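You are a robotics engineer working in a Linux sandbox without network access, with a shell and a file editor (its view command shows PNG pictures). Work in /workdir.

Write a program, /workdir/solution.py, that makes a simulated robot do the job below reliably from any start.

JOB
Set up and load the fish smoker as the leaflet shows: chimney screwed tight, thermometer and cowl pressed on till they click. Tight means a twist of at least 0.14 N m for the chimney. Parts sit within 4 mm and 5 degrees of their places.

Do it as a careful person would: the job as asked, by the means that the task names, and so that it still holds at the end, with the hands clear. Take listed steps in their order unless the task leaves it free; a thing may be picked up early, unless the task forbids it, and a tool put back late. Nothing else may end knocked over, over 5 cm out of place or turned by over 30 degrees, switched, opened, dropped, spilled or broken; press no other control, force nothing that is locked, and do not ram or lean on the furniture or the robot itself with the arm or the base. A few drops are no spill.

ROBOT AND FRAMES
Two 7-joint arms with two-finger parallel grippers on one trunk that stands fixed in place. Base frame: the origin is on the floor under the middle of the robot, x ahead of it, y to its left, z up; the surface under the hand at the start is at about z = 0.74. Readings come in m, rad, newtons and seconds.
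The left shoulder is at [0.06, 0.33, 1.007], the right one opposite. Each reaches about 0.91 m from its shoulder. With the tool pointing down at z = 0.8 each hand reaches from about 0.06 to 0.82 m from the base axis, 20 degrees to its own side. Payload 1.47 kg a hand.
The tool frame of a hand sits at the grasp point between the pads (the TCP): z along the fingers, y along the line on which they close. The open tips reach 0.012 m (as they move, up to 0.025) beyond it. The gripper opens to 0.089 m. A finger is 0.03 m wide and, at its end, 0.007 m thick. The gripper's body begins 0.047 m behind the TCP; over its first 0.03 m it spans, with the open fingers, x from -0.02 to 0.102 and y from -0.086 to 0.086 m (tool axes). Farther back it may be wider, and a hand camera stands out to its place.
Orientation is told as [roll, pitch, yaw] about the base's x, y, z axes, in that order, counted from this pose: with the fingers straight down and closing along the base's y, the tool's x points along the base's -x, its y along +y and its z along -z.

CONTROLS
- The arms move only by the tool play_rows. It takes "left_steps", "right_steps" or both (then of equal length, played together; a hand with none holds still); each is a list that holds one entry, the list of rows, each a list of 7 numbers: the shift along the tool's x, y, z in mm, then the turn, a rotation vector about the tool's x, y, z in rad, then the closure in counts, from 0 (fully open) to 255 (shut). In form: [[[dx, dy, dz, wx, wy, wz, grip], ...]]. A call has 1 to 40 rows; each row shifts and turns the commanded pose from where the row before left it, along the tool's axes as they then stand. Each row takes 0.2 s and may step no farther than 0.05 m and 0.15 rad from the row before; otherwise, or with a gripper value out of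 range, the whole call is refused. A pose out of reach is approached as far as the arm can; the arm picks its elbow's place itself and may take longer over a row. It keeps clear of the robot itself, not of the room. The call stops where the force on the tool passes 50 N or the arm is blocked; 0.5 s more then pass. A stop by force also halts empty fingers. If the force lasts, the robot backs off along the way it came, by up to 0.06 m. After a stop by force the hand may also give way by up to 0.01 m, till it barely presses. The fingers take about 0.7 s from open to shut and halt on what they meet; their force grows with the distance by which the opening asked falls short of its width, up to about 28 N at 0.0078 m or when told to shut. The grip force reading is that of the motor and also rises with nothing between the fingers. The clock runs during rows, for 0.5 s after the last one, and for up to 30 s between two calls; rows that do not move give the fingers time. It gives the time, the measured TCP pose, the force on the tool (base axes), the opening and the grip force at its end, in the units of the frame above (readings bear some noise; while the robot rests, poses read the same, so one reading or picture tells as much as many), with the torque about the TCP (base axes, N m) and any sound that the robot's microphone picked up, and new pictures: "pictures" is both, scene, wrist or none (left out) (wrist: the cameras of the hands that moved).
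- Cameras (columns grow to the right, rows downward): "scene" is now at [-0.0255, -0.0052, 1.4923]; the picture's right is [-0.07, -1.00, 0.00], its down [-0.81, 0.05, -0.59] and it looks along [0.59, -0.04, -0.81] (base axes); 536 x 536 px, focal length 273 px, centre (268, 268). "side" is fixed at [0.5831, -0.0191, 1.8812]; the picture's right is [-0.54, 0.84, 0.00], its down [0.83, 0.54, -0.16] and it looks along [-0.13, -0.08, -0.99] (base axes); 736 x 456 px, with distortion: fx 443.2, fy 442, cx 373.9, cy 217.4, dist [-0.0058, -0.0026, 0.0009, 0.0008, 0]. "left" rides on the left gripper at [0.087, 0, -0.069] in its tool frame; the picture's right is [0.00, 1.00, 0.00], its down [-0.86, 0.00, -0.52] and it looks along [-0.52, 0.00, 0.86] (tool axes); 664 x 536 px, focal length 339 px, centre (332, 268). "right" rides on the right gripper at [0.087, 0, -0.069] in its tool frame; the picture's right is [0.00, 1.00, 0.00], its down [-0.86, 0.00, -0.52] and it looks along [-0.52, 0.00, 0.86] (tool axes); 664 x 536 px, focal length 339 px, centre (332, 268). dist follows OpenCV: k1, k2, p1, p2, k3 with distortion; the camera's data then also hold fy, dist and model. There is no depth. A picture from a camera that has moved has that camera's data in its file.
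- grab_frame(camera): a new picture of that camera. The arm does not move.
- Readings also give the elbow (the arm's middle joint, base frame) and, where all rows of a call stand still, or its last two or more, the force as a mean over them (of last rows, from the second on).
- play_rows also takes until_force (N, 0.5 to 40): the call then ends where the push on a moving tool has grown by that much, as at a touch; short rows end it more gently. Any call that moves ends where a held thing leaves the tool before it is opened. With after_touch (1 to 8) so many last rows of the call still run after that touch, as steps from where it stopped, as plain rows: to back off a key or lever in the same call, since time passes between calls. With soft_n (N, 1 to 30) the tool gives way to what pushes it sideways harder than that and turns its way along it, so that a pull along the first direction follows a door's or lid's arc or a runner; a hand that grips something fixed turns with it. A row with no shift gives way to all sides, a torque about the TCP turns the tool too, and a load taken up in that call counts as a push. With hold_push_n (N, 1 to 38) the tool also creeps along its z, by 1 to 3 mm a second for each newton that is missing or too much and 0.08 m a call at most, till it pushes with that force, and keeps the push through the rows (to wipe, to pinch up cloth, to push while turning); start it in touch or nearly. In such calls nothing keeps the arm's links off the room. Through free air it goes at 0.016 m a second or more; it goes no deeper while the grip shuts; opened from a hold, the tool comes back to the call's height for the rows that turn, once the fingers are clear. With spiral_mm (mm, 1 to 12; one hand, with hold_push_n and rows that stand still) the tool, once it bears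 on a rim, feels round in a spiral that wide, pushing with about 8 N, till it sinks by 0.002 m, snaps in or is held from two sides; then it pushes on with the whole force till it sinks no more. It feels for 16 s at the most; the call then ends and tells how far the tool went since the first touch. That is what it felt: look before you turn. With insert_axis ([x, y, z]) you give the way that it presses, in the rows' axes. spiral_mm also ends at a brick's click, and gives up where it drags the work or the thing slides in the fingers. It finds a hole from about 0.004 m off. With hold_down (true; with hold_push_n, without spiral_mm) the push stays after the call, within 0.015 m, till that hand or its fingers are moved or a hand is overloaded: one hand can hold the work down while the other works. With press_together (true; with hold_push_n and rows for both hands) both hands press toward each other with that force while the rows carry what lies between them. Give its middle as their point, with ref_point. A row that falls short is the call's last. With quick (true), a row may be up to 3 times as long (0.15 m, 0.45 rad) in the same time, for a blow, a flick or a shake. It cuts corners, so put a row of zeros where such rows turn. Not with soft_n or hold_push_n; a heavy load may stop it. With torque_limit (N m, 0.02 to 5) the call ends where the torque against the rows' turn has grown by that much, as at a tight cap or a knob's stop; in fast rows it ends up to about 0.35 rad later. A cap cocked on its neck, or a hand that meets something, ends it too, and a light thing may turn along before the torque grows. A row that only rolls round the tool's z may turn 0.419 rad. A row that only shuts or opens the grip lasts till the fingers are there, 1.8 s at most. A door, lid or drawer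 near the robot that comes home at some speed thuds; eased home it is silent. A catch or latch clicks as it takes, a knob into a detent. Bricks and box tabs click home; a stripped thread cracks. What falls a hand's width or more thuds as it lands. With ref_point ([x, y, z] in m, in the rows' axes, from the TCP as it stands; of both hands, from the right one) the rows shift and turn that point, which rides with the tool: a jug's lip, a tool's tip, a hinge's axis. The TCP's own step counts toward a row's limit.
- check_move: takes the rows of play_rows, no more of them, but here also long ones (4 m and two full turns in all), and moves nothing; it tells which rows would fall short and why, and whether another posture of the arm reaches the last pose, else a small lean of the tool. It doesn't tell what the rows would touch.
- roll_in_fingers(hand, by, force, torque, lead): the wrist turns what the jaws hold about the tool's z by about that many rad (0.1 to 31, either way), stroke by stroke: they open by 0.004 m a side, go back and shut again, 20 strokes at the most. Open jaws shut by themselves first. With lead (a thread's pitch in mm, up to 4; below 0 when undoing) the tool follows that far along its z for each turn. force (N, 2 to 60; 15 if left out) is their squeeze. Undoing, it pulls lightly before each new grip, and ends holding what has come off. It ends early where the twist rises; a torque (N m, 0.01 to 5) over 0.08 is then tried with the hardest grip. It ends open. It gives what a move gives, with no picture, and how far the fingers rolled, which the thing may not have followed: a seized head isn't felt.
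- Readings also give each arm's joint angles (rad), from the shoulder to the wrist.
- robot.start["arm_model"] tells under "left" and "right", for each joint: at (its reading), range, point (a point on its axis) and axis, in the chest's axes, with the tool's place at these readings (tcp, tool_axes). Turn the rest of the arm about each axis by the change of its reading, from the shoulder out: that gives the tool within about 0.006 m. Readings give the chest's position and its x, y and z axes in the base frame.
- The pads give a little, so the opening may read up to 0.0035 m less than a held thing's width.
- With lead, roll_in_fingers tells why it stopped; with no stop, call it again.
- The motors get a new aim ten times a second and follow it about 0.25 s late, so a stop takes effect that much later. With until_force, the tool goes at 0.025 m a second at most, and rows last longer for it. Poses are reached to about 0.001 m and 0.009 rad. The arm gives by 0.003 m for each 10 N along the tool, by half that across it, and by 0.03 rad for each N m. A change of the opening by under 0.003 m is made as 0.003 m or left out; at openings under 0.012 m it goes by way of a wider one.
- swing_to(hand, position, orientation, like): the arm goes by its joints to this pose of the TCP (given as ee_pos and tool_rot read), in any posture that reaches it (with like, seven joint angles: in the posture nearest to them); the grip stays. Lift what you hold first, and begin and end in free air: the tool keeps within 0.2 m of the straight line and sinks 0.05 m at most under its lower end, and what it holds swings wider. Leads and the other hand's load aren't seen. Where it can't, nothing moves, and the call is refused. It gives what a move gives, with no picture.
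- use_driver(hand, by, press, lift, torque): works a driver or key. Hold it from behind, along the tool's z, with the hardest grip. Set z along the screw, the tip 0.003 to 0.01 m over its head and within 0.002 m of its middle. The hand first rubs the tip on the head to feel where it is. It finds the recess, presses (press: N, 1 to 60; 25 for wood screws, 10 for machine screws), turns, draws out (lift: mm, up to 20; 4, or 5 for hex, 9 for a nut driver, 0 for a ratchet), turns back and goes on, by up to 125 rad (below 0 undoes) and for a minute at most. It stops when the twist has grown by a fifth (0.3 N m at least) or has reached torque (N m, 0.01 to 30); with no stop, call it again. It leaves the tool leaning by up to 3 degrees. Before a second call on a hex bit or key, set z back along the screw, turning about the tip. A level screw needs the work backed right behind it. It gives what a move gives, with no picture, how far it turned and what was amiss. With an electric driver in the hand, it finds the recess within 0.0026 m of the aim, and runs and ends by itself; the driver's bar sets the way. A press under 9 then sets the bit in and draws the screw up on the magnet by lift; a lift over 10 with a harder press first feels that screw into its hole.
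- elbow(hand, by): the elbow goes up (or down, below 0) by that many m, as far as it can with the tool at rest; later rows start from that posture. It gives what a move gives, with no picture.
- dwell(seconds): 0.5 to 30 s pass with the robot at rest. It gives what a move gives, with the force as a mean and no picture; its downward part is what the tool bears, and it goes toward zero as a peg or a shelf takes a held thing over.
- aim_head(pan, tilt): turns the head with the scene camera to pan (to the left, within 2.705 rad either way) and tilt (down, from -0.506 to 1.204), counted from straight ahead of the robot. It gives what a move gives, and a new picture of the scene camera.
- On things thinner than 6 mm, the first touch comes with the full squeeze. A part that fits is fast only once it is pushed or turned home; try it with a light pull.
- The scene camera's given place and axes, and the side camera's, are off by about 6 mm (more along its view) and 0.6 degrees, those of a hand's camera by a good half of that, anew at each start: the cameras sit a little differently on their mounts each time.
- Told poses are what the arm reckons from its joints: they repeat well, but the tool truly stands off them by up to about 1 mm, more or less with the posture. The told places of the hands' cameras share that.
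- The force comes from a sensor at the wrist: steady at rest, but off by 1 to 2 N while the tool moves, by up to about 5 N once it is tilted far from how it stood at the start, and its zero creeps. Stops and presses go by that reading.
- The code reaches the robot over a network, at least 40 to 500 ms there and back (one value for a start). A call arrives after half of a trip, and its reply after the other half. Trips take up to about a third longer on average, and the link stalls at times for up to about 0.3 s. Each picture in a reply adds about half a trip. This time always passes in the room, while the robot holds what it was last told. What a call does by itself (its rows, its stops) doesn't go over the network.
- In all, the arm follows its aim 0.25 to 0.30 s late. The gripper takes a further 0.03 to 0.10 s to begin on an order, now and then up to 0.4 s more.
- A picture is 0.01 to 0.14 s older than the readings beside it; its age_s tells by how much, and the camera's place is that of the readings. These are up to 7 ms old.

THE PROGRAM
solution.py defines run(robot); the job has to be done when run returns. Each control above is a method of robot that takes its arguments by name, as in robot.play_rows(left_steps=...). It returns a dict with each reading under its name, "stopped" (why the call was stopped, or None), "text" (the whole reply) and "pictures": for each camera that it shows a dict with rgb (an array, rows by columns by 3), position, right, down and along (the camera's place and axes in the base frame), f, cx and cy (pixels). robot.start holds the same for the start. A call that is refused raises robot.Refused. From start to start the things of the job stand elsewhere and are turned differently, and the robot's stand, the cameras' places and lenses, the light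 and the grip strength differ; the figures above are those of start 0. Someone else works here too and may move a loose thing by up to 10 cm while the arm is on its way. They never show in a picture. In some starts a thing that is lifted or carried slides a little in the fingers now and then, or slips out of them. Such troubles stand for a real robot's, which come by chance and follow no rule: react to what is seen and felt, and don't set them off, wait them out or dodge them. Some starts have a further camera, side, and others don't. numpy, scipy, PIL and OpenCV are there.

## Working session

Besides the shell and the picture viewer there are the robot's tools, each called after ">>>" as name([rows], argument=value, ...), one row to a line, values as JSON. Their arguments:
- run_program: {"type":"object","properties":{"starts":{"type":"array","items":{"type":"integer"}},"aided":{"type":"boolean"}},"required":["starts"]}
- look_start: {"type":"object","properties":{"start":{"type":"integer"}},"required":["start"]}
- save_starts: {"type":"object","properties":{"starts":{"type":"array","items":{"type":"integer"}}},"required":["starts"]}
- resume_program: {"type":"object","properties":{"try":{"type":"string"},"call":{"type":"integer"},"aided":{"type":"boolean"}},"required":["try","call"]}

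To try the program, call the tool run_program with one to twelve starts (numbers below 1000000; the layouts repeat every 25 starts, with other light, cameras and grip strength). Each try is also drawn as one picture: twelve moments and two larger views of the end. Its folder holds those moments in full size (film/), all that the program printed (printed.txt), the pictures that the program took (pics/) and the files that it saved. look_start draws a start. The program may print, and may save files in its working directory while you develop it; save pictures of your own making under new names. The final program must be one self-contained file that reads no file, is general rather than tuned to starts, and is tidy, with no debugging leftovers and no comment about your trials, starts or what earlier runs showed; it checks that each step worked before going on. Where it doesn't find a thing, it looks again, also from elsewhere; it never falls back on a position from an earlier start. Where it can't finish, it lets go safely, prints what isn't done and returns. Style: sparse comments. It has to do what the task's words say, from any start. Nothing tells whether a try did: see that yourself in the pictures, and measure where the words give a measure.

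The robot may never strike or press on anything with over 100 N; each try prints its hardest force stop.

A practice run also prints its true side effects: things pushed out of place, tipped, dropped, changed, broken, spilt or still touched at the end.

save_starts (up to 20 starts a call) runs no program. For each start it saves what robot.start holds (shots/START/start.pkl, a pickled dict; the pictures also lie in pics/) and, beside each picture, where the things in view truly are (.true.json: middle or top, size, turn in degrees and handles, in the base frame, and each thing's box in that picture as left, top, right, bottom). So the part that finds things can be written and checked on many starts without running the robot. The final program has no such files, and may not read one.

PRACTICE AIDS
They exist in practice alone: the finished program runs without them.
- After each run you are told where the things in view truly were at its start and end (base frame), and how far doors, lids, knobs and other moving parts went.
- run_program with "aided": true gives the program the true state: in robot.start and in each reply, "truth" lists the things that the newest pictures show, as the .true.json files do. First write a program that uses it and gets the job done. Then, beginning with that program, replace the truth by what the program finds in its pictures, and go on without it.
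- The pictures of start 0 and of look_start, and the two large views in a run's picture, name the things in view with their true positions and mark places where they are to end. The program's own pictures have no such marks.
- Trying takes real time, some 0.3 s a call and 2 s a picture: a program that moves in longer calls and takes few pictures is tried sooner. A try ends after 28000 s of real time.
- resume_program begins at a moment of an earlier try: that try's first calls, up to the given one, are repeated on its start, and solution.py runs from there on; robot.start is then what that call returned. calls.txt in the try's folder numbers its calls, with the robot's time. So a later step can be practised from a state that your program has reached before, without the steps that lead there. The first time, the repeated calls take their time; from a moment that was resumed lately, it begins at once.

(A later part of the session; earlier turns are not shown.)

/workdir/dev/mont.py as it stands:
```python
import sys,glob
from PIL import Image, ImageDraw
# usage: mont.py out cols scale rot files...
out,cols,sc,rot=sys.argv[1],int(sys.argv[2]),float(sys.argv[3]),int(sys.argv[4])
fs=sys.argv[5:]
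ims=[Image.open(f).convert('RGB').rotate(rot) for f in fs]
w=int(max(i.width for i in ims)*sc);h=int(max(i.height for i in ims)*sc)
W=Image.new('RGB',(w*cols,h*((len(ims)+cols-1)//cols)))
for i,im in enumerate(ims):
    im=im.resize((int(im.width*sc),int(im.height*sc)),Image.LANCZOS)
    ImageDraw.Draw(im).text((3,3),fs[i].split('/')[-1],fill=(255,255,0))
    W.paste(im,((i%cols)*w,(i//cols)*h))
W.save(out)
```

>>> run_program(starts=[76,82,83,84,87,88,99])

```text
start 76: the program ran to its end; ended at 1210 s after 552 calls; force stops 0; side effects: none; picture: runs/028_start76/film.png
truly, at the start (base frame, m): fire box middle [0.656, -0.205, 0.767], turned 10.0 degrees; drip plate middle [0.523, 0.17, 0.764], turned -94.0 degrees; smoke chamber middle [0.686, -0.482, 0.811], turned -87.0 degrees; wood chip pan middle [0.472, 0.038, 0.755], turned -94.0 degrees; wood chip pan middle [0.553, 0.033, 0.755], turned -94.0 degrees; sprat rod middle [0.691, 0.206, 0.81], turned -94.0 degrees; salmon rod middle [0.679, 0.043, 0.814], turned -94.0 degrees; sprat rod middle [0.688, 0.165, 0.81], turned -94.0 degrees; sprat rod middle [0.685, 0.125, 0.81], turned -94.0 degrees; salmon rod middle [0.677, 0.002, 0.814], turned -94.0 degrees; sprat rod middle [0.682, 0.084, 0.81], turned -94.0 degrees; smoker lid middle [0.515, -0.492, 0.764], turned -87.0 degrees; thermometer middle [0.428, -0.04, 0.752], turned 89.0 degrees; chimney middle [0.431, -0.184, 0.763], turned -122.0 degrees; chimney cowl middle [0.474, -0.265, 0.766], turned -88.0 degrees; fittings holder middle [0.472, -0.197, 0.763], turned -88.0 degrees
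truly, at the end (base frame, m): fire box middle [0.656, -0.205, 0.767], turned 10.0 degrees; drip plate middle [0.656, -0.206, 0.791], turned -170.0 degrees; smoke chamber middle [0.656, -0.205, 0.852], turned 10.0 degrees; wood chip pan middle [0.686, -0.199, 0.76], turned -170.0 degrees; wood chip pan middle [0.625, -0.21, 0.76], turned -170.0 degrees; sprat rod middle [0.578, -0.219, 0.86], turned -170.0 degrees; salmon rod middle [0.704, -0.197, 0.864], turned 10.0 degrees; sprat rod middle [0.641, -0.209, 0.86], turned 10.0 degrees; sprat rod middle [0.672, -0.203, 0.86], turned 10.0 degrees; salmon rod middle [0.609, -0.213, 0.864], turned -170.0 degrees; sprat rod middle [0.735, -0.192, 0.86], turned 10.0 degrees; smoker lid middle [0.656, -0.205, 0.935], turned -171.0 degrees; thermometer middle [0.719, -0.195, 0.928], turned 45.0 degrees; chimney middle [0.589, -0.216, 0.95], turned 176.0 degrees; chimney cowl middle [0.589, -0.216, 0.981], turned -105.0 degrees; fittings holder middle [0.472, -0.197, 0.763], turned -88.0 degrees
The smoker is set up and loaded.

start 82: the program ran to its end; ended at 1508 s after 736 calls; force stops 0; side effects: none; picture: runs/028_start82/film.png
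truly, at the start (base frame, m): fire box middle [0.681, -0.132, 0.767], turned -88.0 degrees; drip plate middle [0.508, 0.263, 0.766], turned 4.0 degrees; smoke chamber middle [0.757, -0.469, 0.811], turned -97.0 degrees; wood chip pan middle [0.515, 0.076, 0.755], turned -88.0 degrees; wood chip pan middle [0.607, 0.068, 0.755], turned 104.0 degrees; sprat rod middle [0.717, 0.264, 0.81], turned -88.0 degrees; salmon rod middle [0.721, 0.1, 0.814], turned -88.0 degrees; sprat rod middle [0.718, 0.223, 0.81], turned -88.0 degrees; sprat rod middle [0.719, 0.182, 0.81], turned -88.0 degrees; salmon rod middle [0.722, 0.059, 0.814], turned -88.0 degrees; sprat rod middle [0.72, 0.141, 0.81], turned -88.0 degrees; smoker lid middle [0.586, -0.448, 0.764], turned -97.0 degrees; thermometer middle [0.52, -0.081, 0.778], turned -149.0 degrees; chimney middle [0.539, -0.142, 0.778], turned -82.0 degrees; chimney cowl middle [0.523, -0.206, 0.766], turned 94.0 degrees; rod stand middle [0.635, 0.159, 0.792], turned -88.0 degrees
truly, at the end (base frame, m): fire box middle [0.681, -0.132, 0.767], turned -88.0 degrees; drip plate middle [0.682, -0.132, 0.791], turned 93.0 degrees; smoke chamber middle [0.682, -0.132, 0.852], turned -87.0 degrees; wood chip pan middle [0.683, -0.163, 0.76], turned 92.0 degrees; wood chip pan middle [0.68, -0.101, 0.76], turned 92.0 degrees; sprat rod middle [0.679, -0.052, 0.86], turned -88.0 degrees; salmon rod middle [0.68, -0.084, 0.864], turned -88.0 degrees; sprat rod middle [0.681, -0.117, 0.86], turned -87.0 degrees; sprat rod middle [0.682, -0.149, 0.86], turned -88.0 degrees; salmon rod middle [0.684, -0.181, 0.864], turned -87.0 degrees; sprat rod middle [0.686, -0.213, 0.86], turned -87.0 degrees; smoker lid middle [0.682, -0.132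, 0.935], turned -87.0 degrees; thermometer middle [0.52, -0.081, 0.778], turned -149.0 degrees; chimney middle [0.578, -0.104, 0.762], turned -15.0 degrees; chimney cowl middle [0.523, -0.206, 0.766], turned 94.0 degrees
Trying again: the smoke chamber sits 4.3 mm aside, 3.1 mm high and 1.0 degrees off.
Trying again: the right hand was held up: stopped in row 5 (right hand): the held thing left the tool; the commanded pose is now the measured one.
Trying again: no grip takes the chimney to its place.
Trying again: no grip takes the chimney to its place.
Trying again: no grip takes the chimney to its place.
Trying again: no grip takes the chimney to its place.
Giving up: no grip takes the chimney to its place.
Not done: chimney, thermometer, chimney cowl

start 83: the program ran to its end; ended at 1370 s after 559 calls; force stops 0; side effects: none; picture: runs/028_start83/film.png
truly, at the start (base frame, m): fire box middle [0.631, -0.087, 0.767], turned -83.0 degrees; drip plate middle [0.515, 0.346, 0.766], turned -79.0 degrees; smoke chamber middle [0.707, -0.369, 0.811], turned -89.0 degrees; wood chip pan middle [0.513, 0.165, 0.755], turned 166.0 degrees; wood chip pan middle [0.588, 0.168, 0.755], turned -174.0 degrees; sprat rod middle [0.72, 0.318, 0.81], turned -89.0 degrees; salmon rod middle [0.723, 0.154, 0.814], turned -89.0 degrees; sprat rod middle [0.721, 0.277, 0.81], turned -89.0 degrees; sprat rod middle [0.722, 0.236, 0.81], turned -89.0 degrees; salmon rod middle [0.724, 0.113, 0.814], turned -89.0 degrees; sprat rod middle [0.722, 0.195, 0.81], turned -89.0 degrees; smoker lid middle [0.535, -0.372, 0.764], turned -89.0 degrees; thermometer middle [0.439, 0.009, 0.762], turned -20.0 degrees; chimney middle [0.449, -0.105, 0.769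], turned -157.0 degrees; chimney cowl middle [0.482, -0.186, 0.766], turned -164.0 degrees; fittings holder middle [0.474, -0.095, 0.763], turned -86.0 degrees
truly, at the end (base frame, m): fire box middle [0.631, -0.087, 0.767], turned -83.0 degrees; drip plate middle [0.632, -0.088, 0.791], turned 97.0 degrees; smoke chamber middle [0.631, -0.086, 0.852], turned -83.0 degrees; wood chip pan middle [0.628, -0.055, 0.76], turned -83.0 degrees; wood chip pan middle [0.635, -0.116, 0.76], turned 97.0 degrees; sprat rod middle [0.629, -0.07, 0.86], turned -83.0 degrees; salmon rod middle [0.626, -0.039, 0.864], turned -83.0 degrees; sprat rod middle [0.623, -0.007, 0.86], turned -83.0 degrees; sprat rod middle [0.633, -0.102, 0.86], turned -83.0 degrees; salmon rod middle [0.637, -0.134, 0.864], turned -83.0 degrees; sprat rod middle [0.64, -0.165, 0.86], turned -83.0 degrees; smoker lid middle [0.63, -0.086, 0.935], turned -84.0 degrees; thermometer middle [0.623, -0.022, 0.928], turned -72.0 degrees; chimney middle [0.638, -0.153, 0.95], turned 11.0 degrees; chimney cowl middle [0.638, -0.153, 0.981], turned -68.0 degrees
The smoker is set up and loaded.

start 84: the program ran to its end; ended at 1388 s after 661 calls; force stops 0; side effects: none; picture: runs/028_start84/film.png
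truly, at the start (base frame, m): fire box middle [0.596, -0.083, 0.767], turned -85.0 degrees; drip plate middle [0.484, 0.273, 0.764], turned -94.0 degrees; smoke chamber middle [0.67, -0.396, 0.811], turned -89.0 degrees; wood chip pan middle [0.433, 0.141, 0.755], turned -94.0 degrees; wood chip pan middle [0.515, 0.113, 0.755], turned 62.0 degrees; sprat rod middle [0.652, 0.308, 0.81], turned -94.0 degrees; salmon rod middle [0.64, 0.144, 0.814], turned -94.0 degrees; sprat rod middle [0.649, 0.267, 0.81], turned -94.0 degrees; sprat rod middle [0.646, 0.226, 0.81], turned -94.0 degrees; salmon rod middle [0.638, 0.104, 0.814], turned -94.0 degrees; sprat rod middle [0.643, 0.185, 0.81], turned -94.0 degrees; smoker lid middle [0.499, -0.399, 0.764], turned -89.0 degrees; thermometer middle [0.432, 0.047, 0.762], turned -30.0 degrees; chimney middle [0.444, -0.11, 0.769], turned -10.0 degrees; chimney cowl middle [0.429, -0.199, 0.766], turned 5.0 degrees; fittings holder middle [0.42, -0.102, 0.763], turned -84.0 degrees
truly, at the end (base frame, m): fire box middle [0.596, -0.083, 0.767], turned -85.0 degrees; drip plate middle [0.596, -0.083, 0.791], turned 95.0 degrees; smoke chamber middle [0.597, -0.083, 0.852], turned -85.0 degrees; wood chip pan middle [0.594, -0.053, 0.76], turned -85.0 degrees; wood chip pan middle [0.599, -0.113, 0.76], turned 95.0 degrees; sprat rod middle [0.599, -0.1, 0.86], turned -85.0 degrees; salmon rod middle [0.593, -0.036, 0.864], turned -85.0 degrees; sprat rod middle [0.596, -0.068, 0.86], turned -85.0 degrees; sprat rod middle [0.591, -0.004, 0.86], turned -85.0 degrees; salmon rod middle [0.602, -0.132, 0.864], turned -85.0 degrees; sprat rod middle [0.603, -0.163, 0.86], turned -85.0 degrees; smoker lid middle [0.597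, -0.083, 0.935], turned -85.0 degrees; thermometer middle [0.592, -0.019, 0.928], turned 3.0 degrees; chimney middle [0.602, -0.151, 0.95], turned 67.0 degrees; chimney cowl middle [0.602, -0.151, 0.981], turned -110.0 degrees; smoker tray middle [0.584, -0.397, 0.746], turned -89.0 degrees
Trying again: the left hand was held up: stopped in row 5 (left hand): the held thing left the tool; the commanded pose is now the measured one.
Trying again: the right hand was held up: stopped in row 4 (right hand): the held thing left the tool; the commanded pose is now the measured one.
The smoker is set up and loaded.

start 87: the program ran to its end; ended at 1262 s after 554 calls; force stops 0; side effects: none; picture: runs/028_start87/film.png
truly, at the start (base frame, m): fire box middle [0.558, -0.089, 0.767], turned 176.0 degrees; drip plate middle [0.395, 0.223, 0.765], turned 6.0 degrees; smoke chamber middle [0.576, -0.438, 0.811], turned -92.0 degrees; wood chip pan middle [0.41, 0.101, 0.755], turned 2.0 degrees; wood chip pan middle [0.48, 0.074, 0.755], turned -89.0 degrees; sprat rod middle [0.602, 0.258, 0.81], turned -89.0 degrees; salmon rod middle [0.605, 0.094, 0.814], turned -89.0 degrees; sprat rod middle [0.603, 0.217, 0.81], turned -89.0 degrees; sprat rod middle [0.603, 0.176, 0.81], turned -89.0 degrees; salmon rod middle [0.605, 0.053, 0.814], turned -89.0 degrees; sprat rod middle [0.604, 0.135, 0.81], turned -89.0 degrees; smoker lid middle [0.404, -0.432, 0.764], turned -92.0 degrees; thermometer middle [0.349, -0.035, 0.757], turned -58.0 degrees; chimney middle [0.39, -0.161, 0.769], turned -54.0 degrees; chimney cowl middle [0.378, -0.223, 0.766], turned -3.0 degrees; fittings holder middle [0.374, -0.134, 0.763], turned -91.0 degrees
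truly, at the end (base frame, m): fire box middle [0.558, -0.089, 0.767], turned 176.0 degrees; drip plate middle [0.558, -0.089, 0.791], turned 176.0 degrees; smoke chamber middle [0.558, -0.089, 0.852], turned 177.0 degrees; wood chip pan middle [0.528, -0.087, 0.76], turned -4.0 degrees; wood chip pan middle [0.589, -0.092, 0.76], turned -4.0 degrees; sprat rod middle [0.479, -0.085, 0.86], turned 177.0 degrees; salmon rod middle [0.51, -0.087, 0.864], turned 177.0 degrees; sprat rod middle [0.543, -0.088, 0.86], turned 177.0 degrees; sprat rod middle [0.575, -0.091, 0.86], turned 177.0 degrees; salmon rod middle [0.606, -0.092, 0.864], turned 177.0 degrees; sprat rod middle [0.639, -0.093, 0.86], turned -3.0 degrees; smoker lid middle [0.559, -0.09, 0.935], turned 177.0 degrees; thermometer middle [0.623, -0.094, 0.928], turned -97.0 degrees; chimney middle [0.491, -0.086, 0.95], turned 55.0 degrees; chimney cowl middle [0.491, -0.086, 0.981], turned 113.0 degrees; smoker tray middle [0.489, -0.435, 0.746], turned -92.0 degrees
The smoker is set up and loaded.

start 88: the program ran to its end; ended at 2383 s after 981 calls; force stops 0; side effects: none; picture: runs/028_start88/film.png
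truly, at the start (base frame, m): fire box middle [0.623, -0.04, 0.767], turned -90.0 degrees; drip plate middle [0.466, 0.329, 0.766], turned 86.0 degrees; smoke chamber middle [0.7, -0.349, 0.811], turned -81.0 degrees; wood chip pan middle [0.483, 0.165, 0.755], turned -89.0 degrees; wood chip pan middle [0.565, 0.167, 0.755], turned -89.0 degrees; sprat rod middle [0.686, 0.352, 0.81], turned -89.0 degrees; salmon rod middle [0.69, 0.188, 0.814], turned -89.0 degrees; sprat rod middle [0.687, 0.311, 0.81], turned -89.0 degrees; sprat rod middle [0.688, 0.27, 0.81], turned -89.0 degrees; salmon rod middle [0.691, 0.147, 0.814], turned -89.0 degrees; sprat rod middle [0.689, 0.229, 0.81], turned -89.0 degrees; smoker lid middle [0.53, -0.378, 0.764], turned -81.0 degrees; thermometer middle [0.476, 0.087, 0.759], turned -94.0 degrees; chimney middle [0.482, -0.048, 0.769], turned 6.0 degrees; chimney cowl middle [0.471, -0.124, 0.766], turned 7.0 degrees; rod stand middle [0.603, 0.248, 0.792], turned -89.0 degrees
truly, at the end (base frame, m): fire box middle [0.623, -0.04, 0.767], turned -90.0 degrees; drip plate middle [0.624, -0.039, 0.791], turned 90.0 degrees; smoke chamber middle [0.622, -0.04, 0.852], turned -90.0 degrees; wood chip pan middle [0.623, -0.07, 0.76], turned 90.0 degrees; wood chip pan middle [0.623, -0.009, 0.76], turned -90.0 degrees; sprat rod middle [0.623, -0.025, 0.86], turned -90.0 degrees; salmon rod middle [0.623, -0.088, 0.864], turned -90.0 degrees; sprat rod middle [0.622, -0.056, 0.86], turned -90.0 degrees; sprat rod middle [0.623, 0.04, 0.86], turned -90.0 degrees; salmon rod middle [0.623, 0.008, 0.864], turned -90.0 degrees; sprat rod middle [0.622, -0.121, 0.86], turned -90.0 degrees; smoker lid middle [0.622, -0.04, 0.935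], turned -91.0 degrees; thermometer middle [0.477, 0.086, 0.759], turned 84.0 degrees; chimney middle [0.622, -0.108, 0.95], turned -154.0 degrees; chimney cowl middle [0.471, -0.124, 0.766], turned 7.0 degrees
Trying again: the thermometer does not sit in the fingers as it should.
Trying again: the thermometer does not sit in the fingers as it should.
Trying again: the thermometer does not sit in the fingers as it should.
Trying again: the thermometer does not sit in the fingers as it should.
Trying again: the thermometer does not sit in the fingers as it should.
Giving up: the thermometer does not sit in the fingers as it should.
Not done: thermometer, chimney cowl

start 99: the program ran to its end; ended at 1725 s after 720 calls; force stops 1, the hardest at 52 N; side effects: none; picture: runs/028_start99/film.png
truly, at the start (base frame, m): fire box middle [0.585, -0.027, 0.767], turned -91.0 degrees; drip plate middle [0.469, 0.349, 0.766], turned -146.0 degrees; smoke chamber middle [0.641, -0.338, 0.811], turned -89.0 degrees; wood chip pan middle [0.449, 0.152, 0.755], turned 7.0 degrees; wood chip pan middle [0.523, 0.177, 0.755], turned -90.0 degrees; sprat rod middle [0.647, 0.36, 0.81], turned -90.0 degrees; salmon rod middle [0.648, 0.196, 0.814], turned -90.0 degrees; sprat rod middle [0.647, 0.319, 0.81], turned -90.0 degrees; sprat rod middle [0.647, 0.278, 0.81], turned -90.0 degrees; salmon rod middle [0.648, 0.155, 0.814], turned -90.0 degrees; sprat rod middle [0.648, 0.237, 0.81], turned -90.0 degrees; smoker lid middle [0.469, -0.342, 0.764], turned -89.0 degrees; thermometer middle [0.472, 0.104, 0.752], turned 129.0 degrees; chimney middle [0.418, -0.046, 0.778], turned -99.0 degrees; chimney cowl middle [0.432, -0.115, 0.766],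 turned -81.0 degrees; fittings holder middle [0.418, -0.046, 0.763], turned -99.0 degrees
truly, at the end (base frame, m): fire box middle [0.585, -0.027, 0.767], turned -91.0 degrees; drip plate middle [0.586, -0.027, 0.791], turned -91.0 degrees; smoke chamber middle [0.585, -0.027, 0.852], turned -91.0 degrees; wood chip pan middle [0.587, 0.004, 0.76], turned 89.0 degrees; wood chip pan middle [0.585, -0.059, 0.76], turned 89.0 degrees; sprat rod middle [0.586, -0.011, 0.86], turned -91.0 degrees; salmon rod middle [0.585, -0.075, 0.864], turned -91.0 degrees; sprat rod middle [0.586, -0.044, 0.86], turned -91.0 degrees; sprat rod middle [0.585, -0.108, 0.86], turned -91.0 degrees; salmon rod middle [0.588, 0.021, 0.864], turned -91.0 degrees; sprat rod middle [0.588, 0.052, 0.86], turned -91.0 degrees; smoker lid middle [0.585, -0.028, 0.935], turned -91.0 degrees; thermometer middle [0.554, 0.002, 0.946], turned -38.0 degrees; chimney middle [0.584, -0.096, 0.95], turned 146.0 degrees; chimney cowl middle [0.432, -0.115, 0.766], turned -81.0 degrees; smoker tray middle [0.554, -0.34, 0.746], turned -89.0 degrees
Trying again: the fingers did not get round the thermometer.
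Trying again: the thermometer does not click.
Traceback (most recent call last):
  File "solution.py", line 1734, in _a
    try: _giveup(J)
         ~~~~~~~^^^
  File "solution.py", line 1646, in assemble
    self.fit_in(part)
    ~~~~~~~~~~~^^^^^^
  File "solution.py", line 1623, in fit_in
    self.find(part)
    ~~~~~~~~~^^^^^^
  File "solution.py", line 1608, in find
    self.survey(*parts)
    ~~~~~~~~~~~^^^^^^^^
  File "solution.py", line 1723, in _s
    _survey(J,*a);_ckpt(J,'survey')
    ~~~~~~~^^^^^^
  File "solution.py", line 1276, in survey
    sought = [part for part in sought if (part in unseen if part in self.large else not self.seek(atlas, part))]
                                                                                        ~~~~~~~~~^^^^^^^^^^^^^
  File "solution.py", line 1291, in seek
    self.log("study", part, views, *found)
    ~~~~~~~~^^^^^^^^^^^^^^^^^^^^^^^^^^^^^^
  File "solution.py", line 1688, in _log
    _draw(kind+'_'+n,views if kind=='study' else views[-1:],lambda v:[v.trace(part.shape,T,self.things(part))[1]])
    ~~~~~^^^^^^^^^^^^^^^^^^^^^^^^^^^^^^^^^^^^^^^^^^^^^^^^^^^^^^^^^^^^^^^^^^^^^^^^^^^^^^^^^^^^^^^^^^^^^^^^^^^^^^^^^
  File "solution.py", line 1682, in _draw
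    cv2.imwrite(f'f{_N[0]:03d}_{tag}.jpg',np.hstack(ims)[:,:,::-1],[1,88])
                                          ~~~~~~~~~^^^^^
ValueError: need at least one array to concatenate

Giving up: need at least one array to concatenate.
Not done: thermometer, chimney cowl
```

```bash
cd /workdir; for s in 82 88 99; do echo == $s; awk '/misfit lid/{f=1} f' runs/028_start$s/log.txt | grep -v "locate\|^ \|^Trace" | cut -c1-175 | head -42; done
```

```text
== 82
803/440 misfit lid [0.1 0.9 0.4]
869/478 101 study chimney (array([ 540.3, -141.7,  778.3]), [-0.02, -0.0, 1.0]) 0.55
869/478 102 fit board [ 1.1  1.3 -0.1 -0.5  0.1  0.2] 0.42
910/490 103 study thermometer (array([520.2, -80. , 778.5]), [-0.03, -0.05, 1.0]) 0.65
910/490 104 fit board [ 0.  -0.3  0.4 -0.3  0.   0.1] 0.34
937/502 105 study cowl (array([ 524. , -205.3,  767.3]), [0.01, -0.06, 1.0]) 0.56
937/502 106 fit board [-0.9 -0.4  0.6 -0.7 -0.1 -0.2] 0.4
951/509 107 fit chimney [ 0.1  0.4 -0.6  0.7  0.9 -0. ] 0.46
956/513 108 glance chimney [-0.3 -0.3  0.1 -0.5  0.1  0. ] 0.43
962/516 grip chimney right 26.9 27.5 short -0.1 lean 1 [0.9 0.9 1.3] [-0.1  0.4  0.5  2.  -0.3  0.8 -1.8]
Trying again: the right hand was held up: stopped in row 5 (right hand): the held thing left the tool; the commanded pose is now the measured one.
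1056/558 109 study chimney (array([ 542.6, -167. ,  777.9]), [-0.79, -0.03, -0.62]) -0.02
1096/576 110 study chimney (array([ 578.1, -102.6,  758.7]), [0.35, 0.87, -0.34]) 0.58
1096/576 111 fit board [ 0.3 -1.  -2.  -0.1 -0.6  0.1] 0.39
Trying again: no grip takes the chimney to its place.
1193/615 112 study chimney (array([ 577.8, -102.5,  758.7]), [0.36, 0.87, -0.34]) 0.59
1193/615 113 fit board [-0.5 -0.7 -4.2  0.4 -0.2 -0. ] 0.58
Trying again: no grip takes the chimney to its place.
1292/654 114 study chimney (array([ 578. , -102.2,  759. ]), [0.36, 0.87, -0.34]) 0.59
1292/654 115 fit board [-0.4  0.  -0.6  0.1 -0.1 -0. ] 0.57
Trying again: no grip takes the chimney to its place.
1391/694 116 study chimney (array([ 577.9, -102.4,  758.6]), [0.36, 0.87, -0.34]) 0.6
1391/694 117 fit board [ 0.1  0.1 -0.1  0.2 -0.1  0.1] 0.61
Trying again: no grip takes the chimney to its place.
1489/733 118 study chimney (array([ 577.9, -102.3,  758.9]), [0.36, 0.87, -0.34]) 0.61
1489/733 119 fit board [-0.1 -0.1  0.1  0.1 -0.  -0. ] 0.62
Giving up: no grip takes the chimney to its place.
Not done: chimney, thermometer, chimney cowl
== 88
1026/471 misfit lid [ 1.  -0.7  0.3]
1111/511 98 study chimney (array([481.8, -49.2, 767.5]), [0.11, -0.99, 0.02]) 0.64
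1111/511 99 fit board [ 1.1 -0.1 -1.5  0.1 -0.3  0. ] 0.52
1156/520 100 study thermometer (array([ 741.8, -218.6,  762.3]), [0.17, -0.28, -0.94]) 0.33
1197/538 101 study thermometer (array([475.7,  86.1, 757.8]), [1.0, -0.03, -0.04]) 0.51
1197/538 102 fit board [ 1.1 -0.2 -0.1 -0.5  0.2  0. ] 0.59
1234/552 103 study cowl (array([ 471.1, -123.6,  765.2]), [-0.0, -0.0, 1.0]) 0.74
1234/552 104 fit board [-2.1 -0.2  0.5 -1.2 -0.1  0. ] 0.6
1257/562 105 fit chimney [ 0.6  0.4 -0.6  0.5  0.3 -0. ] 0.61
1263/566 106 glance chimney [-0.8 -0.   0.2  0.  -0.1  0. ] 0.56
1270/569 grip chimney left 33.3 27.4 short -0.7 lean 14 [-0.4  0.  -0.3] [ 0.3  0.5  0.4  2.  -0.7  0.6 -0.2]
1276/572 107 held chimney [-1.3 -0.3  0.3  0.3 -0.1  0.4] 0.43
1287/578 108 glance chimney [-0.7  0.4 -2.4 -0.1 -0.3  0. ] 0.49
1293/581 grip chimney right 27.2 28.1 short -0.3 lean 45 [ 0.2 -0.5  2.5] [ 0.6  0.1 -0.3  2.2  0.9  1.2 -2.1]
1309/589 109 held chimney [ 0.5  1.3  0.9 -0.8 -0.1 -0. ] 0.44
1309/589 110 fit lid [-0.3 -0.6 -1.8 -0.5 -0.   0.2] 0.65
1313/592 111 held chimney [-0.1 -0.6 -1.3  0.7 -0.3  0.1] 0.45
1313/592 112 fit lid [-0.2  0.1 -1.7 -0.6 -0.  -0. ] 0.62
1320/594 down chimney [ 0.2 -0.5  6.7] [-0.07, -0.09, 0.03] [0.3 0.8 0.3] stopped in row 17 (right hand): the forc
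1381/595 roll chimney 17.977 [ 622.1 -107.8  991.4] 
1403/596 roll chimney 18.518 [ 621.7 -108.   991. ] the twist at the wrist rose to the torque asked for
1407/598 twist chimney 0.22
1423/607 113 fit thermometer [-3.8  2.7 -2.8  3.1 -2.   0. ] 0.41
1431/612 114 glance thermometer [-1.1 -1.8 -1.3 -0.5  0.8 -0. ] 0.43
1438/615 grip thermometer right 3.5 25.1 short -0.2 lean 15 [0.  0.7 0.1] [ 0.3  0.6  0.5  2.  -0.1  0.4 -2.3]
1454/621 115 held thermometer [ 0.  0.  0. -0.  0. -0.] 0.0
Trying again: the thermometer does not sit in the fingers as it should.
1582/670 116 study thermometer (array([474.9,  88.8, 759.2]), [1.0, -0.08, -0.05]) 0.52
1582/670 117 fit board [ 0.3 -0.4  0.7  0.5  0.3 -0. ] 0.58
1601/677 118 fit thermometer [ 0.6  0.2  0.9  0.6 -0.   0. ] 0.5
1608/681 119 glance thermometer [ 1.6  0.8  1.5  1.5 -3.1 -0. ] 0.5
1615/684 grip thermometer right 3.5 25.1 short 0.0 lean 15 [0.  0.5 0.1] [ 0.3  0.6  0.5  1.9 -0.1  0.5 -2.2]
1631/690 120 held thermometer [ 0.  0.  0. -0.  0.  0.] 0.0
Trying again: the thermometer does not sit in the fingers as it should.
1759/739 121 study thermometer (array([474.6,  89.2, 759.3]), [1.0, -0.07, -0.06]) 0.52
1759/739 122 fit board [-0.2 -0.   0.1  0.1  0.1 -0. ] 0.56
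1779/746 123 fit thermometer [ 0.2  0.4  0.4  0.5 -0.4 -0. ] 0.5
1786/750 124 glance thermometer [ 1.6  0.7  1.9  0.9 -2.4 -0. ] 0.5
1793/753 grip thermometer right 3.5 25.0 short 0.0 lean 15 [0.1 0.4 0.3] [ 0.2  0.6  0.5  1.9 -0.2  0.5 -2.2]
1809/759 125 held thermometer [ 0.  0.  0.  0. -0.  0.] 0.0
Trying again: the thermometer does not sit in the fingers as it should.
1939/809 126 study thermometer (array([474.9,  88. , 759.3]), [1.0, -0.05, -0.06]) 0.52
== 99
855/402 misfit lid [ 0.2 -0.9  0.3]
936/441 97 study chimney (array([417.8, -46.3, 776.4]), [0.0, 0.0, 1.0]) 0.64
936/441 98 fit board [ 0.5  0.6 -0.3 -0.3  0.1 -0.1] 0.59
983/451 99 study thermometer (array([471.9, 103.9, 750.1]), [-0.73, -0.48, 0.48]) 0.7
983/451 100 fit board [ 0.7 -0.2 -1.1 -0.3  0.2 -0. ] 0.63
1021/465 101 study cowl (array([ 432.4, -115.2,  764.2]), [0.01, 0.01, 1.0]) 0.8
1021/465 102 fit board [-1.4  0.   1.1 -0.4  0.1  0. ] 0.51
1035/471 103 fit chimney [-0.1  0.3  0.2  0.2 -0.4  0. ] 0.53
1041/475 104 glance chimney [ 0.2 -0.2 -0.3  0.   0.2 -0. ] 0.49
1048/478 grip chimney right 26.8 27.6 short 0.7 lean 0 [0.6 0.4 0.6] [ 0.8  0.2 -0.2  2.3  0.   0.7 -1.5]
1057/482 105 held chimney [-0.2  0.2  0.2  0.   0.5 -0. ] 0.45
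1057/482 106 fit lid [-0.1  0.4 -1.5  0.2  0.  -0.1] 0.68
1061/485 107 held chimney [ 0.  0. -0.  0.  0. -0.] 0.45
1061/485 108 fit lid [ 0.1 -0.1 -1.3 -0.1 -0.   0. ] 0.62
1068/487 down chimney [ 0.  -0.3  6. ] [0.05, 0.13, 0.05] [0.5 0.1 0.7] stopped in row 16 (right hand): the forc
1130/488 roll chimney 18.5 [584.2 -96.  991.4] 
1151/489 roll chimney 18.675 [583.2 -95.5 991.4] the twist at the wrist rose to the torque asked for
1154/491 twist chimney 0.14
1156/492 twist chimney 0.17
1158/493 twist chimney 0.23
1179/504 109 fit thermometer [ 1.   0.5  0.5  0.5 -1.2 -0. ] 0.64
1185/508 110 glance thermometer [-0.3 -0.1 -0.2 -0.   0.3  0. ] 0.67
Trying again: the fingers did not get round the thermometer.
1292/551 111 study thermometer (array([472. , 104. , 751.8]), [-0.75, -0.48, 0.46]) 0.6
1292/551 112 fit board [ 0.6 -0.5 -0.2  0.6 -0.3 -0.1] 0.67
1319/562 113 fit thermometer [-0.4 -0.4  0.3 -0.   0.9  0. ] 0.55
1326/566 114 glance thermometer [-1.4 -0.4 -1.5 -0.6  1.8 -0. ] 0.59
1332/569 grip thermometer left 37.6 27.6 short 0.4 lean 22 [ 0.2 -0.3  0.3] [ 0.   0.5  0.7  2.1 -0.8  1.  -1.5]
1345/574 115 held thermometer [ 2.2 -1.3  2.8 -4.3 -7.8  0.6] 0.54
1345/574 116 fit lid [ 0.4  0.8 -1.7 -0.1 -0.1 -0.5] 0.5
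1350/577 117 held thermometer [-0.5 -0.7  0.5 -2.   1.  -0.4] 0.56
1350/577 118 fit lid [-0.1  0.1 -1.8 -0.2  0.   0. ] 0.56
1355/579 down thermometer [ 0.2  0.  33.9] [0.06, -0.17, -0.1] [0.1 0.3 1.6] stopped in row 9 (left hand): the force 
1356/581 119 held thermometer [ 0.6  0.2  0.4  0.6 -1.5 -0. ] 0.54
1356/581 120 fit lid [-0.1  0.2 -1.8 -0.1  0.2  0. ] 0.68
1361/583 down thermometer [-0.1 -0.9 34.3] [-0.07, -0.07, 0.42] [0.2 0.4 1.4] stopped in row 9 (left hand): the force 
1363/585 121 held thermometer [-0.5 -0.2 -0.3 -0.6  1.1  0. ] 0.54
1363/585 122 fit lid [ 0.1 -0.3 -1.5 -0.1  0.  -0. ] 0.67
1368/587 down thermometer [-0.3  0.1 33.8] [-0.11, -0.2, 0.2] [0.  0.2 1. ] stopped in row 10 (left hand): the force
1369/589 123 held thermometer [ 0.  -0.1  0.2 -0.3  0.  -0.1] 0.52
1369/589 124 fit lid [ 0.3  0.  -1.5 -0.1 -0.  -0.1] 0.64
1374/591 down thermometer [-0.   0.2 34.1] [0.21, -0.33, 0.19] [0.1 0.4 1.1] stopped in row 8 (left hand): the force 
```

```bash
cd /workdir && python dev/tx.py 28 | grep -v "can: row 1$" | cut -c1-200 | head -40; for k in glance held fit; do echo $k; cat runs/028_start*/log.txt | grep " $k " | awk '{n=$4; s=$NF; if(!(n in m)||s<m[n])m[n]=s; t[n]+=s; c[n]++} END{for(k in m) printf "%s min %.2f avg %.2f | ",k,m[k],t[k]/c[k]; print ""}'; done
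```

```text
_start82 517 stopped in row 5 (right hand): the held thing left the tool; the commanded pose is now the measured one
_start84 90 stopped in row 5 (left hand): the held thing left the tool; the commanded pose is now the measured one
_start84 415 stopped in row 4 (right hand): the held thing left the tool; the commanded pose is now the measured one
_start99 607 stopped in row 18 (left hand): the force on the tool passed its limit at 52 N (the readings are from after the stop); the commanded pose is now the me
glance
pan min 0.57 avg 0.68 | chimney min 0.40 avg 0.50 | sprat min 0.55 avg 0.69 | thermometer min 0.43 avg 0.55 | lid min 0.63 avg 0.67 | plate min 0.54 avg 0.61 | salmon min 0.55 avg 0.66 | chamber min 0.41 avg 0.53 | cowl min 0.44 avg 0.59 | 
held
pan min 0.56 avg 0.75 | left min 0.00 avg 0.00 | chimney min 0.40 avg 0.47 | sprat min 0.40 avg 0.61 | thermometer min 0.00 avg 0.39 | lid min 0.47 avg 0.57 | right min 0.00 avg 0.00 | plate min 0.54 avg 0.63 | salmon min 0.43 avg 0.62 | chamber min 0.48 avg 0.54 | cowl min 0.59 avg 0.67 | 
fit
pan min 0.55 avg 0.69 | chimney min 0.43 avg 0.51 | sprat min 0.48 avg 0.63 | board min 0.34 avg 0.53 | thermometer min 0.41 avg 0.53 | lid min 0.45 avg 0.63 | plate min 0.57 avg 0.65 | box min 0.45 avg 0.66 | salmon min 0.53 avg 0.63 | chamber min 0.38 avg 0.54 | cowl min 0.47 avg 0.60 | 
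```

```bash
cd /workdir && awk '/124 fit lid/{f=1} f' runs/028_start99/log.txt | grep -v "locate\|^ \|^Trace" | cut -c1-175 | head -30; cd runs; python ../dev/mont.py /tmp/m.png 3 0.75 0 028_start88/f113* 028_start88/f114* 028_start88/f115* 028_start99/f114* 028_start99/f115* 028_start99/f119*
```

```text
1369/589 124 fit lid [ 0.3  0.  -1.5 -0.1 -0.  -0.1] 0.64
1374/591 down thermometer [-0.   0.2 34.1] [0.21, -0.33, 0.19] [0.1 0.4 1.1] stopped in row 8 (left hand): the force 
1375/593 125 held thermometer [ 0.5  0.3  0.2  0.8 -1.4  0.2] 0.53
1375/593 126 fit lid [-0.3  0.4 -1.7  0.   0.   0.1] 0.64
1380/595 down thermometer [-0.1  0.2 34.2] [0.4, -0.44, 0.28] [-0.1  0.3  1.4] stopped in row 8 (left hand): the force 
1382/597 127 held thermometer [-0.5 -0.2 -0.3 -0.5  1.4 -0.2] 0.56
1382/597 128 fit lid [ 0.2 -0.8 -1.2 -0.2 -0.1 -0.1] 0.65
1388/599 down thermometer [ 0.5  0.9 21.6] [0.01, -0.31, -0.11] [1.1 0.8 2.1] stopped in row 19 (left hand): the force
1410/606 down thermometer [  0.6  -0.9 -12.6] [1.14, 1.06, 0.03] [ 6.  -4.4 19.3] 
1415/607 down thermometer [  1.   -1.1 -12.6] [1.1, 0.76, -0.03] [-0.9 -0.2  2.7] stopped in row 18 (left hand): the force
Trying again: the thermometer does not click.
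1526/649 129 study thermometer (array([609. ,  65.4, 924.4]), [-0.16, 0.98, -0.11]) 0.26
1566/664 130 study thermometer (array([ 398.8, -230.5,  758.7]), [-0.01, 0.25, -0.97]) 0.26
1605/679 131 study thermometer (array([418.6, 133.9, 759.7]), [-0.05, 0.08, -1.0]) 0.3
1639/692 132 study thermometer (array([420.4, 134.6, 760.8]), [-0.23, 0.03, -0.97]) 0.32
1725/720 133 study thermometer (array([696., -42., 744.]), [0.23, -0.49, 0.84]) -0.38
ValueError: need at least one array to concatenate

Giving up: need at least one array to concatenate.
Not done: thermometer, chimney cowl
```

View /tmp/m.png

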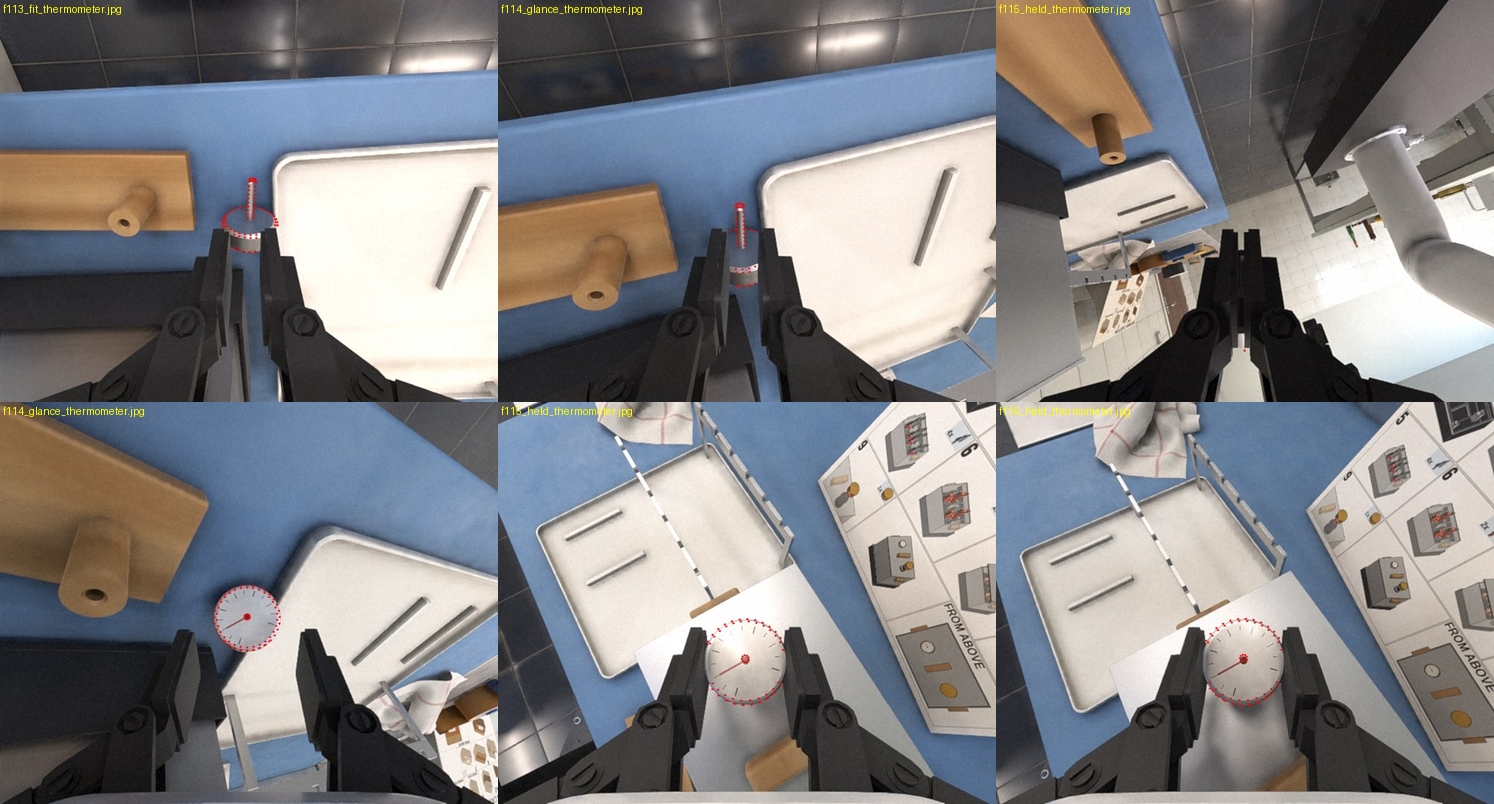

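```bash
cd /workdir && grep "board\|study" runs/028_start82/log.txt | head -14 | cut -c1-150; grep -n "chamber\| box" runs/028_start82/log.txt | head -24 | cut -c1-150;  grep "study" runs/028_start{76,83,84,87,88,99}/log.txt | awk '{print $1,$4,$NF}' | sed 's/runs.028_start//; s/.log.txt:/ /' | awk '{printf "%s %s %s | ",$1,substr($3,1,4),$4}'; grep -h "misfit" runs/028*/log.txt | awk '{print $3,$4,$5,$6,$7}' | tr -d '[]' | awk '{n=$1; for(i=2;i<=4;i++) if($i>m[n,i])m[n,i]=$i; N[n]} END{for(k in N) print k,m[k,2],m[k,3],m[k,4]}'; grep "down lid" runs/028*/log.txt | cut -c10-70
```

```text
47/28 locate board (array([ 539.2, -141.7,  738.6]), -82) 0.59
97/44 1 study chimney (array([ 538.6, -141.1,  775.8]), [-0.0, -0.01, 1.0]) 0.6
97/44 2 fit board [-1.1 -1.1 -2.1 -0.8  0.5 -0.1] 0.37
158/60 3 study thermometer (array([520.2, -80.6, 779.3]), [-0.03, -0.02, 1.0]) 0.72
158/60 4 fit board [ 1.3  1.4  1.3  0.8 -0.4  0.3] 0.42
192/72 5 study cowl (array([ 524.2, -205.2,  766.3]), [-0.01, 0.0, 1.0]) 0.59
192/72 6 fit board [-0.5 -0.1  0.7  0.3  0.2  0.2] 0.42
405/207 locate board (array([ 538.8, -140.9,  733.9]), -82) 0.55
841/466 locate board (array([ 538.7, -141. ,  733.4]), -82) 0.58
869/478 101 study chimney (array([ 540.3, -141.7,  778.3]), [-0.02, -0.0, 1.0]) 0.55
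869/478 102 fit board [ 1.1  1.3 -0.1 -0.5  0.1  0.2] 0.42
910/490 103 study thermometer (array([520.2, -80. , 778.5]), [-0.03, -0.05, 1.0]) 0.65
910/490 104 fit board [ 0.  -0.3  0.4 -0.3  0.   0.1] 0.34
937/502 105 study cowl (array([ 524. , -205.3,  767.3]), [0.01, -0.06, 1.0]) 0.56
1:47/28 locate box (array([ 681.2, -130.3,  735.4]), 93) 0.51
7:47/28 locate chamber (array([ 758.8, -470.3,  744.8]), -97) 0.47
19:221/88 10 fit box [ 1.2  0.9  1.   0.1 -0.1  0.1] 0.65
21:226/91 12 fit box [-0.1 -0.1  0.8  0.1 -0.1 -0. ] 0.68
23:236/98 13 fit box [-0.   0.   0.9  0.2 -0.1 -0. ] 0.69
30:266/117 18 fit box [-0.3 -0.5  0.4 -0.   0.3  0. ] 0.66
32:270/120 20 fit box [ 0.  -0.2  0.3 -0.2  0.3  0. ] 0.66
34:281/127 21 fit box [-0.2  0.   0.4 -0.1  0.3 -0. ] 0.7
41:306/143 26 fit box [ 0.7  1.3  1.   0.7 -0.  -0.1] 0.6
43:310/146 28 fit box [-0.  -0.1  0.8  0.4 -0.  -0. ] 0.61
45:320/153 29 fit box [-0.3  0.   0.9  0.2 -0.   0.1] 0.59
48:336/161 31 fit chamber [-2.7 -1.3 -0.3 -0.1  0.4  0.2] 0.51
49:341/165 32 glance chamber [ 0.3 -0.2  0.1 -0.1  0.1 -0. ] 0.51
50:347/168 grip chamber right 3.2 25.8 short -0.4 lean 0 [-0.8  0.   0.5] [-0.   0.7 -0.3  1.3  0.2  1.1  1.4]
51:352/171 33 held chamber [-1.7 -2.4 -2.8 -1.2  0.6  0.3] 0.51
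52:352/171 34 fit box [-1.2 -1.3  0.  -0.1  0.   0.1] 0.61
53:356/174 35 held chamber [ 0.6 -0.7  0.6 -0.3 -0.3 -0.1] 0.48
54:356/174 36 fit box [-0.1  0.1 -0.1 -0.   0.1  0.1] 0.6
55:361/176 down chamber [-0.3 -0.7  0.1] [0.07, -0.16, -0.15] [ 0.   0.4 -3.4] stopped in row 16 (right hand): the forc
56:366/181 37 fit box [-2.5 -0.  -0.2 -0.2 -0.   0. ] 0.49
57:366/181 38 fit chamber [ 2.6 -2.7  1.3 -1.   0.3 -0.1] 0.43
58:366/181 misfit chamber [4.3 3.1 1. ]
59:Trying again: the smoke chamber sits 4.3 mm aside, 3.1 mm high and 1.0 degrees off.
63:405/207 locate chamber (array([ 680.6, -130.3,  781.4]), -88) 0.42
76 chim 0.63 | 76 ther 0.73 | 76 cowl 0.67 | 76 chim 0.62 | 76 ther 0.75 | 76 cowl 0.75 | 83 chim 0.66 | 83 ther 0.77 | 83 cowl 0.69 | 83 chim 0.58 | 83 ther 0.78 | 83 cowl 0.7 | 84 chim 0.68 | 84 ther 0.67 | 84 cowl 0.65 | 84 chim 0.59 | 84 ther 0.65 | 84 cowl 0.68 | 87 chim 0.58 | 87 ther 0.7 | 87 cowl 0.63 | 87 chim 0.44 | 87 ther 0.57 | 87 cowl 0.6 | 88 chim 0.58 | 88 ther 0.26 | 88 ther 0.33 | 88 ther 0.38 | 88 cowl 0.63 | 88 ther 0.36 | 88 ther 0.36 | 88 ther 0.28 | 88 ther 0.31 | 88 chim 0.64 | 88 ther 0.33 | 88 ther 0.51 | 88 cowl 0.74 | 88 ther 0.52 | 88 ther 0.52 | 88 ther 0.52 | 88 ther 0.51 | 88 ther 0.5 | 99 chim 0.61 | 99 ther 0.62 | 99 cowl 0.7 | 99 chim 0.64 | 99 ther 0.7 | 99 cowl 0.8 | 99 ther 0.6 | 99 ther 0.26 | 99 ther 0.26 | 99 ther 0.3 | 99 ther 0.32 | 99 ther -0.38 | 99 *fou  | 99 v:[v  | pan 2.2 2.1 2.4
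sprat 1.7 1. 3.2
lid 1.4 0.9 0.4
plate 2.3 2.6 2.
salmon 1.5 0.4 1.2
chamber 4.3 3.1 1.
start76/log.txt:706/361 down lid [0.4 0.7 0.3] [-0.03, -0.16,
start82/log.txt:791/434 down lid [0.5 0.6 5.2] [0.08, -0.2, -
start82/log.txt:798/435 down lid [-0.2 -0.7 -0.4] [-0.1, 0.08
start83/log.txt:846/375 down lid [0.9 0.1 4.2] [0.3, -0.51, 0
start83/log.txt:853/376 down lid [-0.6  0.4 -0.3] [-0.01, 0.1
start84/log.txt:901/469 down lid [0.6 0.3 0.2] [0.12, 0.24, -
start87/log.txt:788/375 down lid [ 0.5 -0.1  0.4] [-0.1, -0.1
start88/log.txt:1020/466 down lid [0.1 0.1 0.5] [0.24, 0.12, 
start99/log.txt:849/397 down lid [0.5 0.4 0.3] [0.03, 0.03, -
```

```bash
cd /workdir/runs; python ../dev/mont.py /tmp/m.png 2 1 0 028_start82/f102* 028_start82/f119*; python ../dev/mont.py /tmp/m2.png 1 0.8 0 028_start82/f118*
```

```text
(no output)
```

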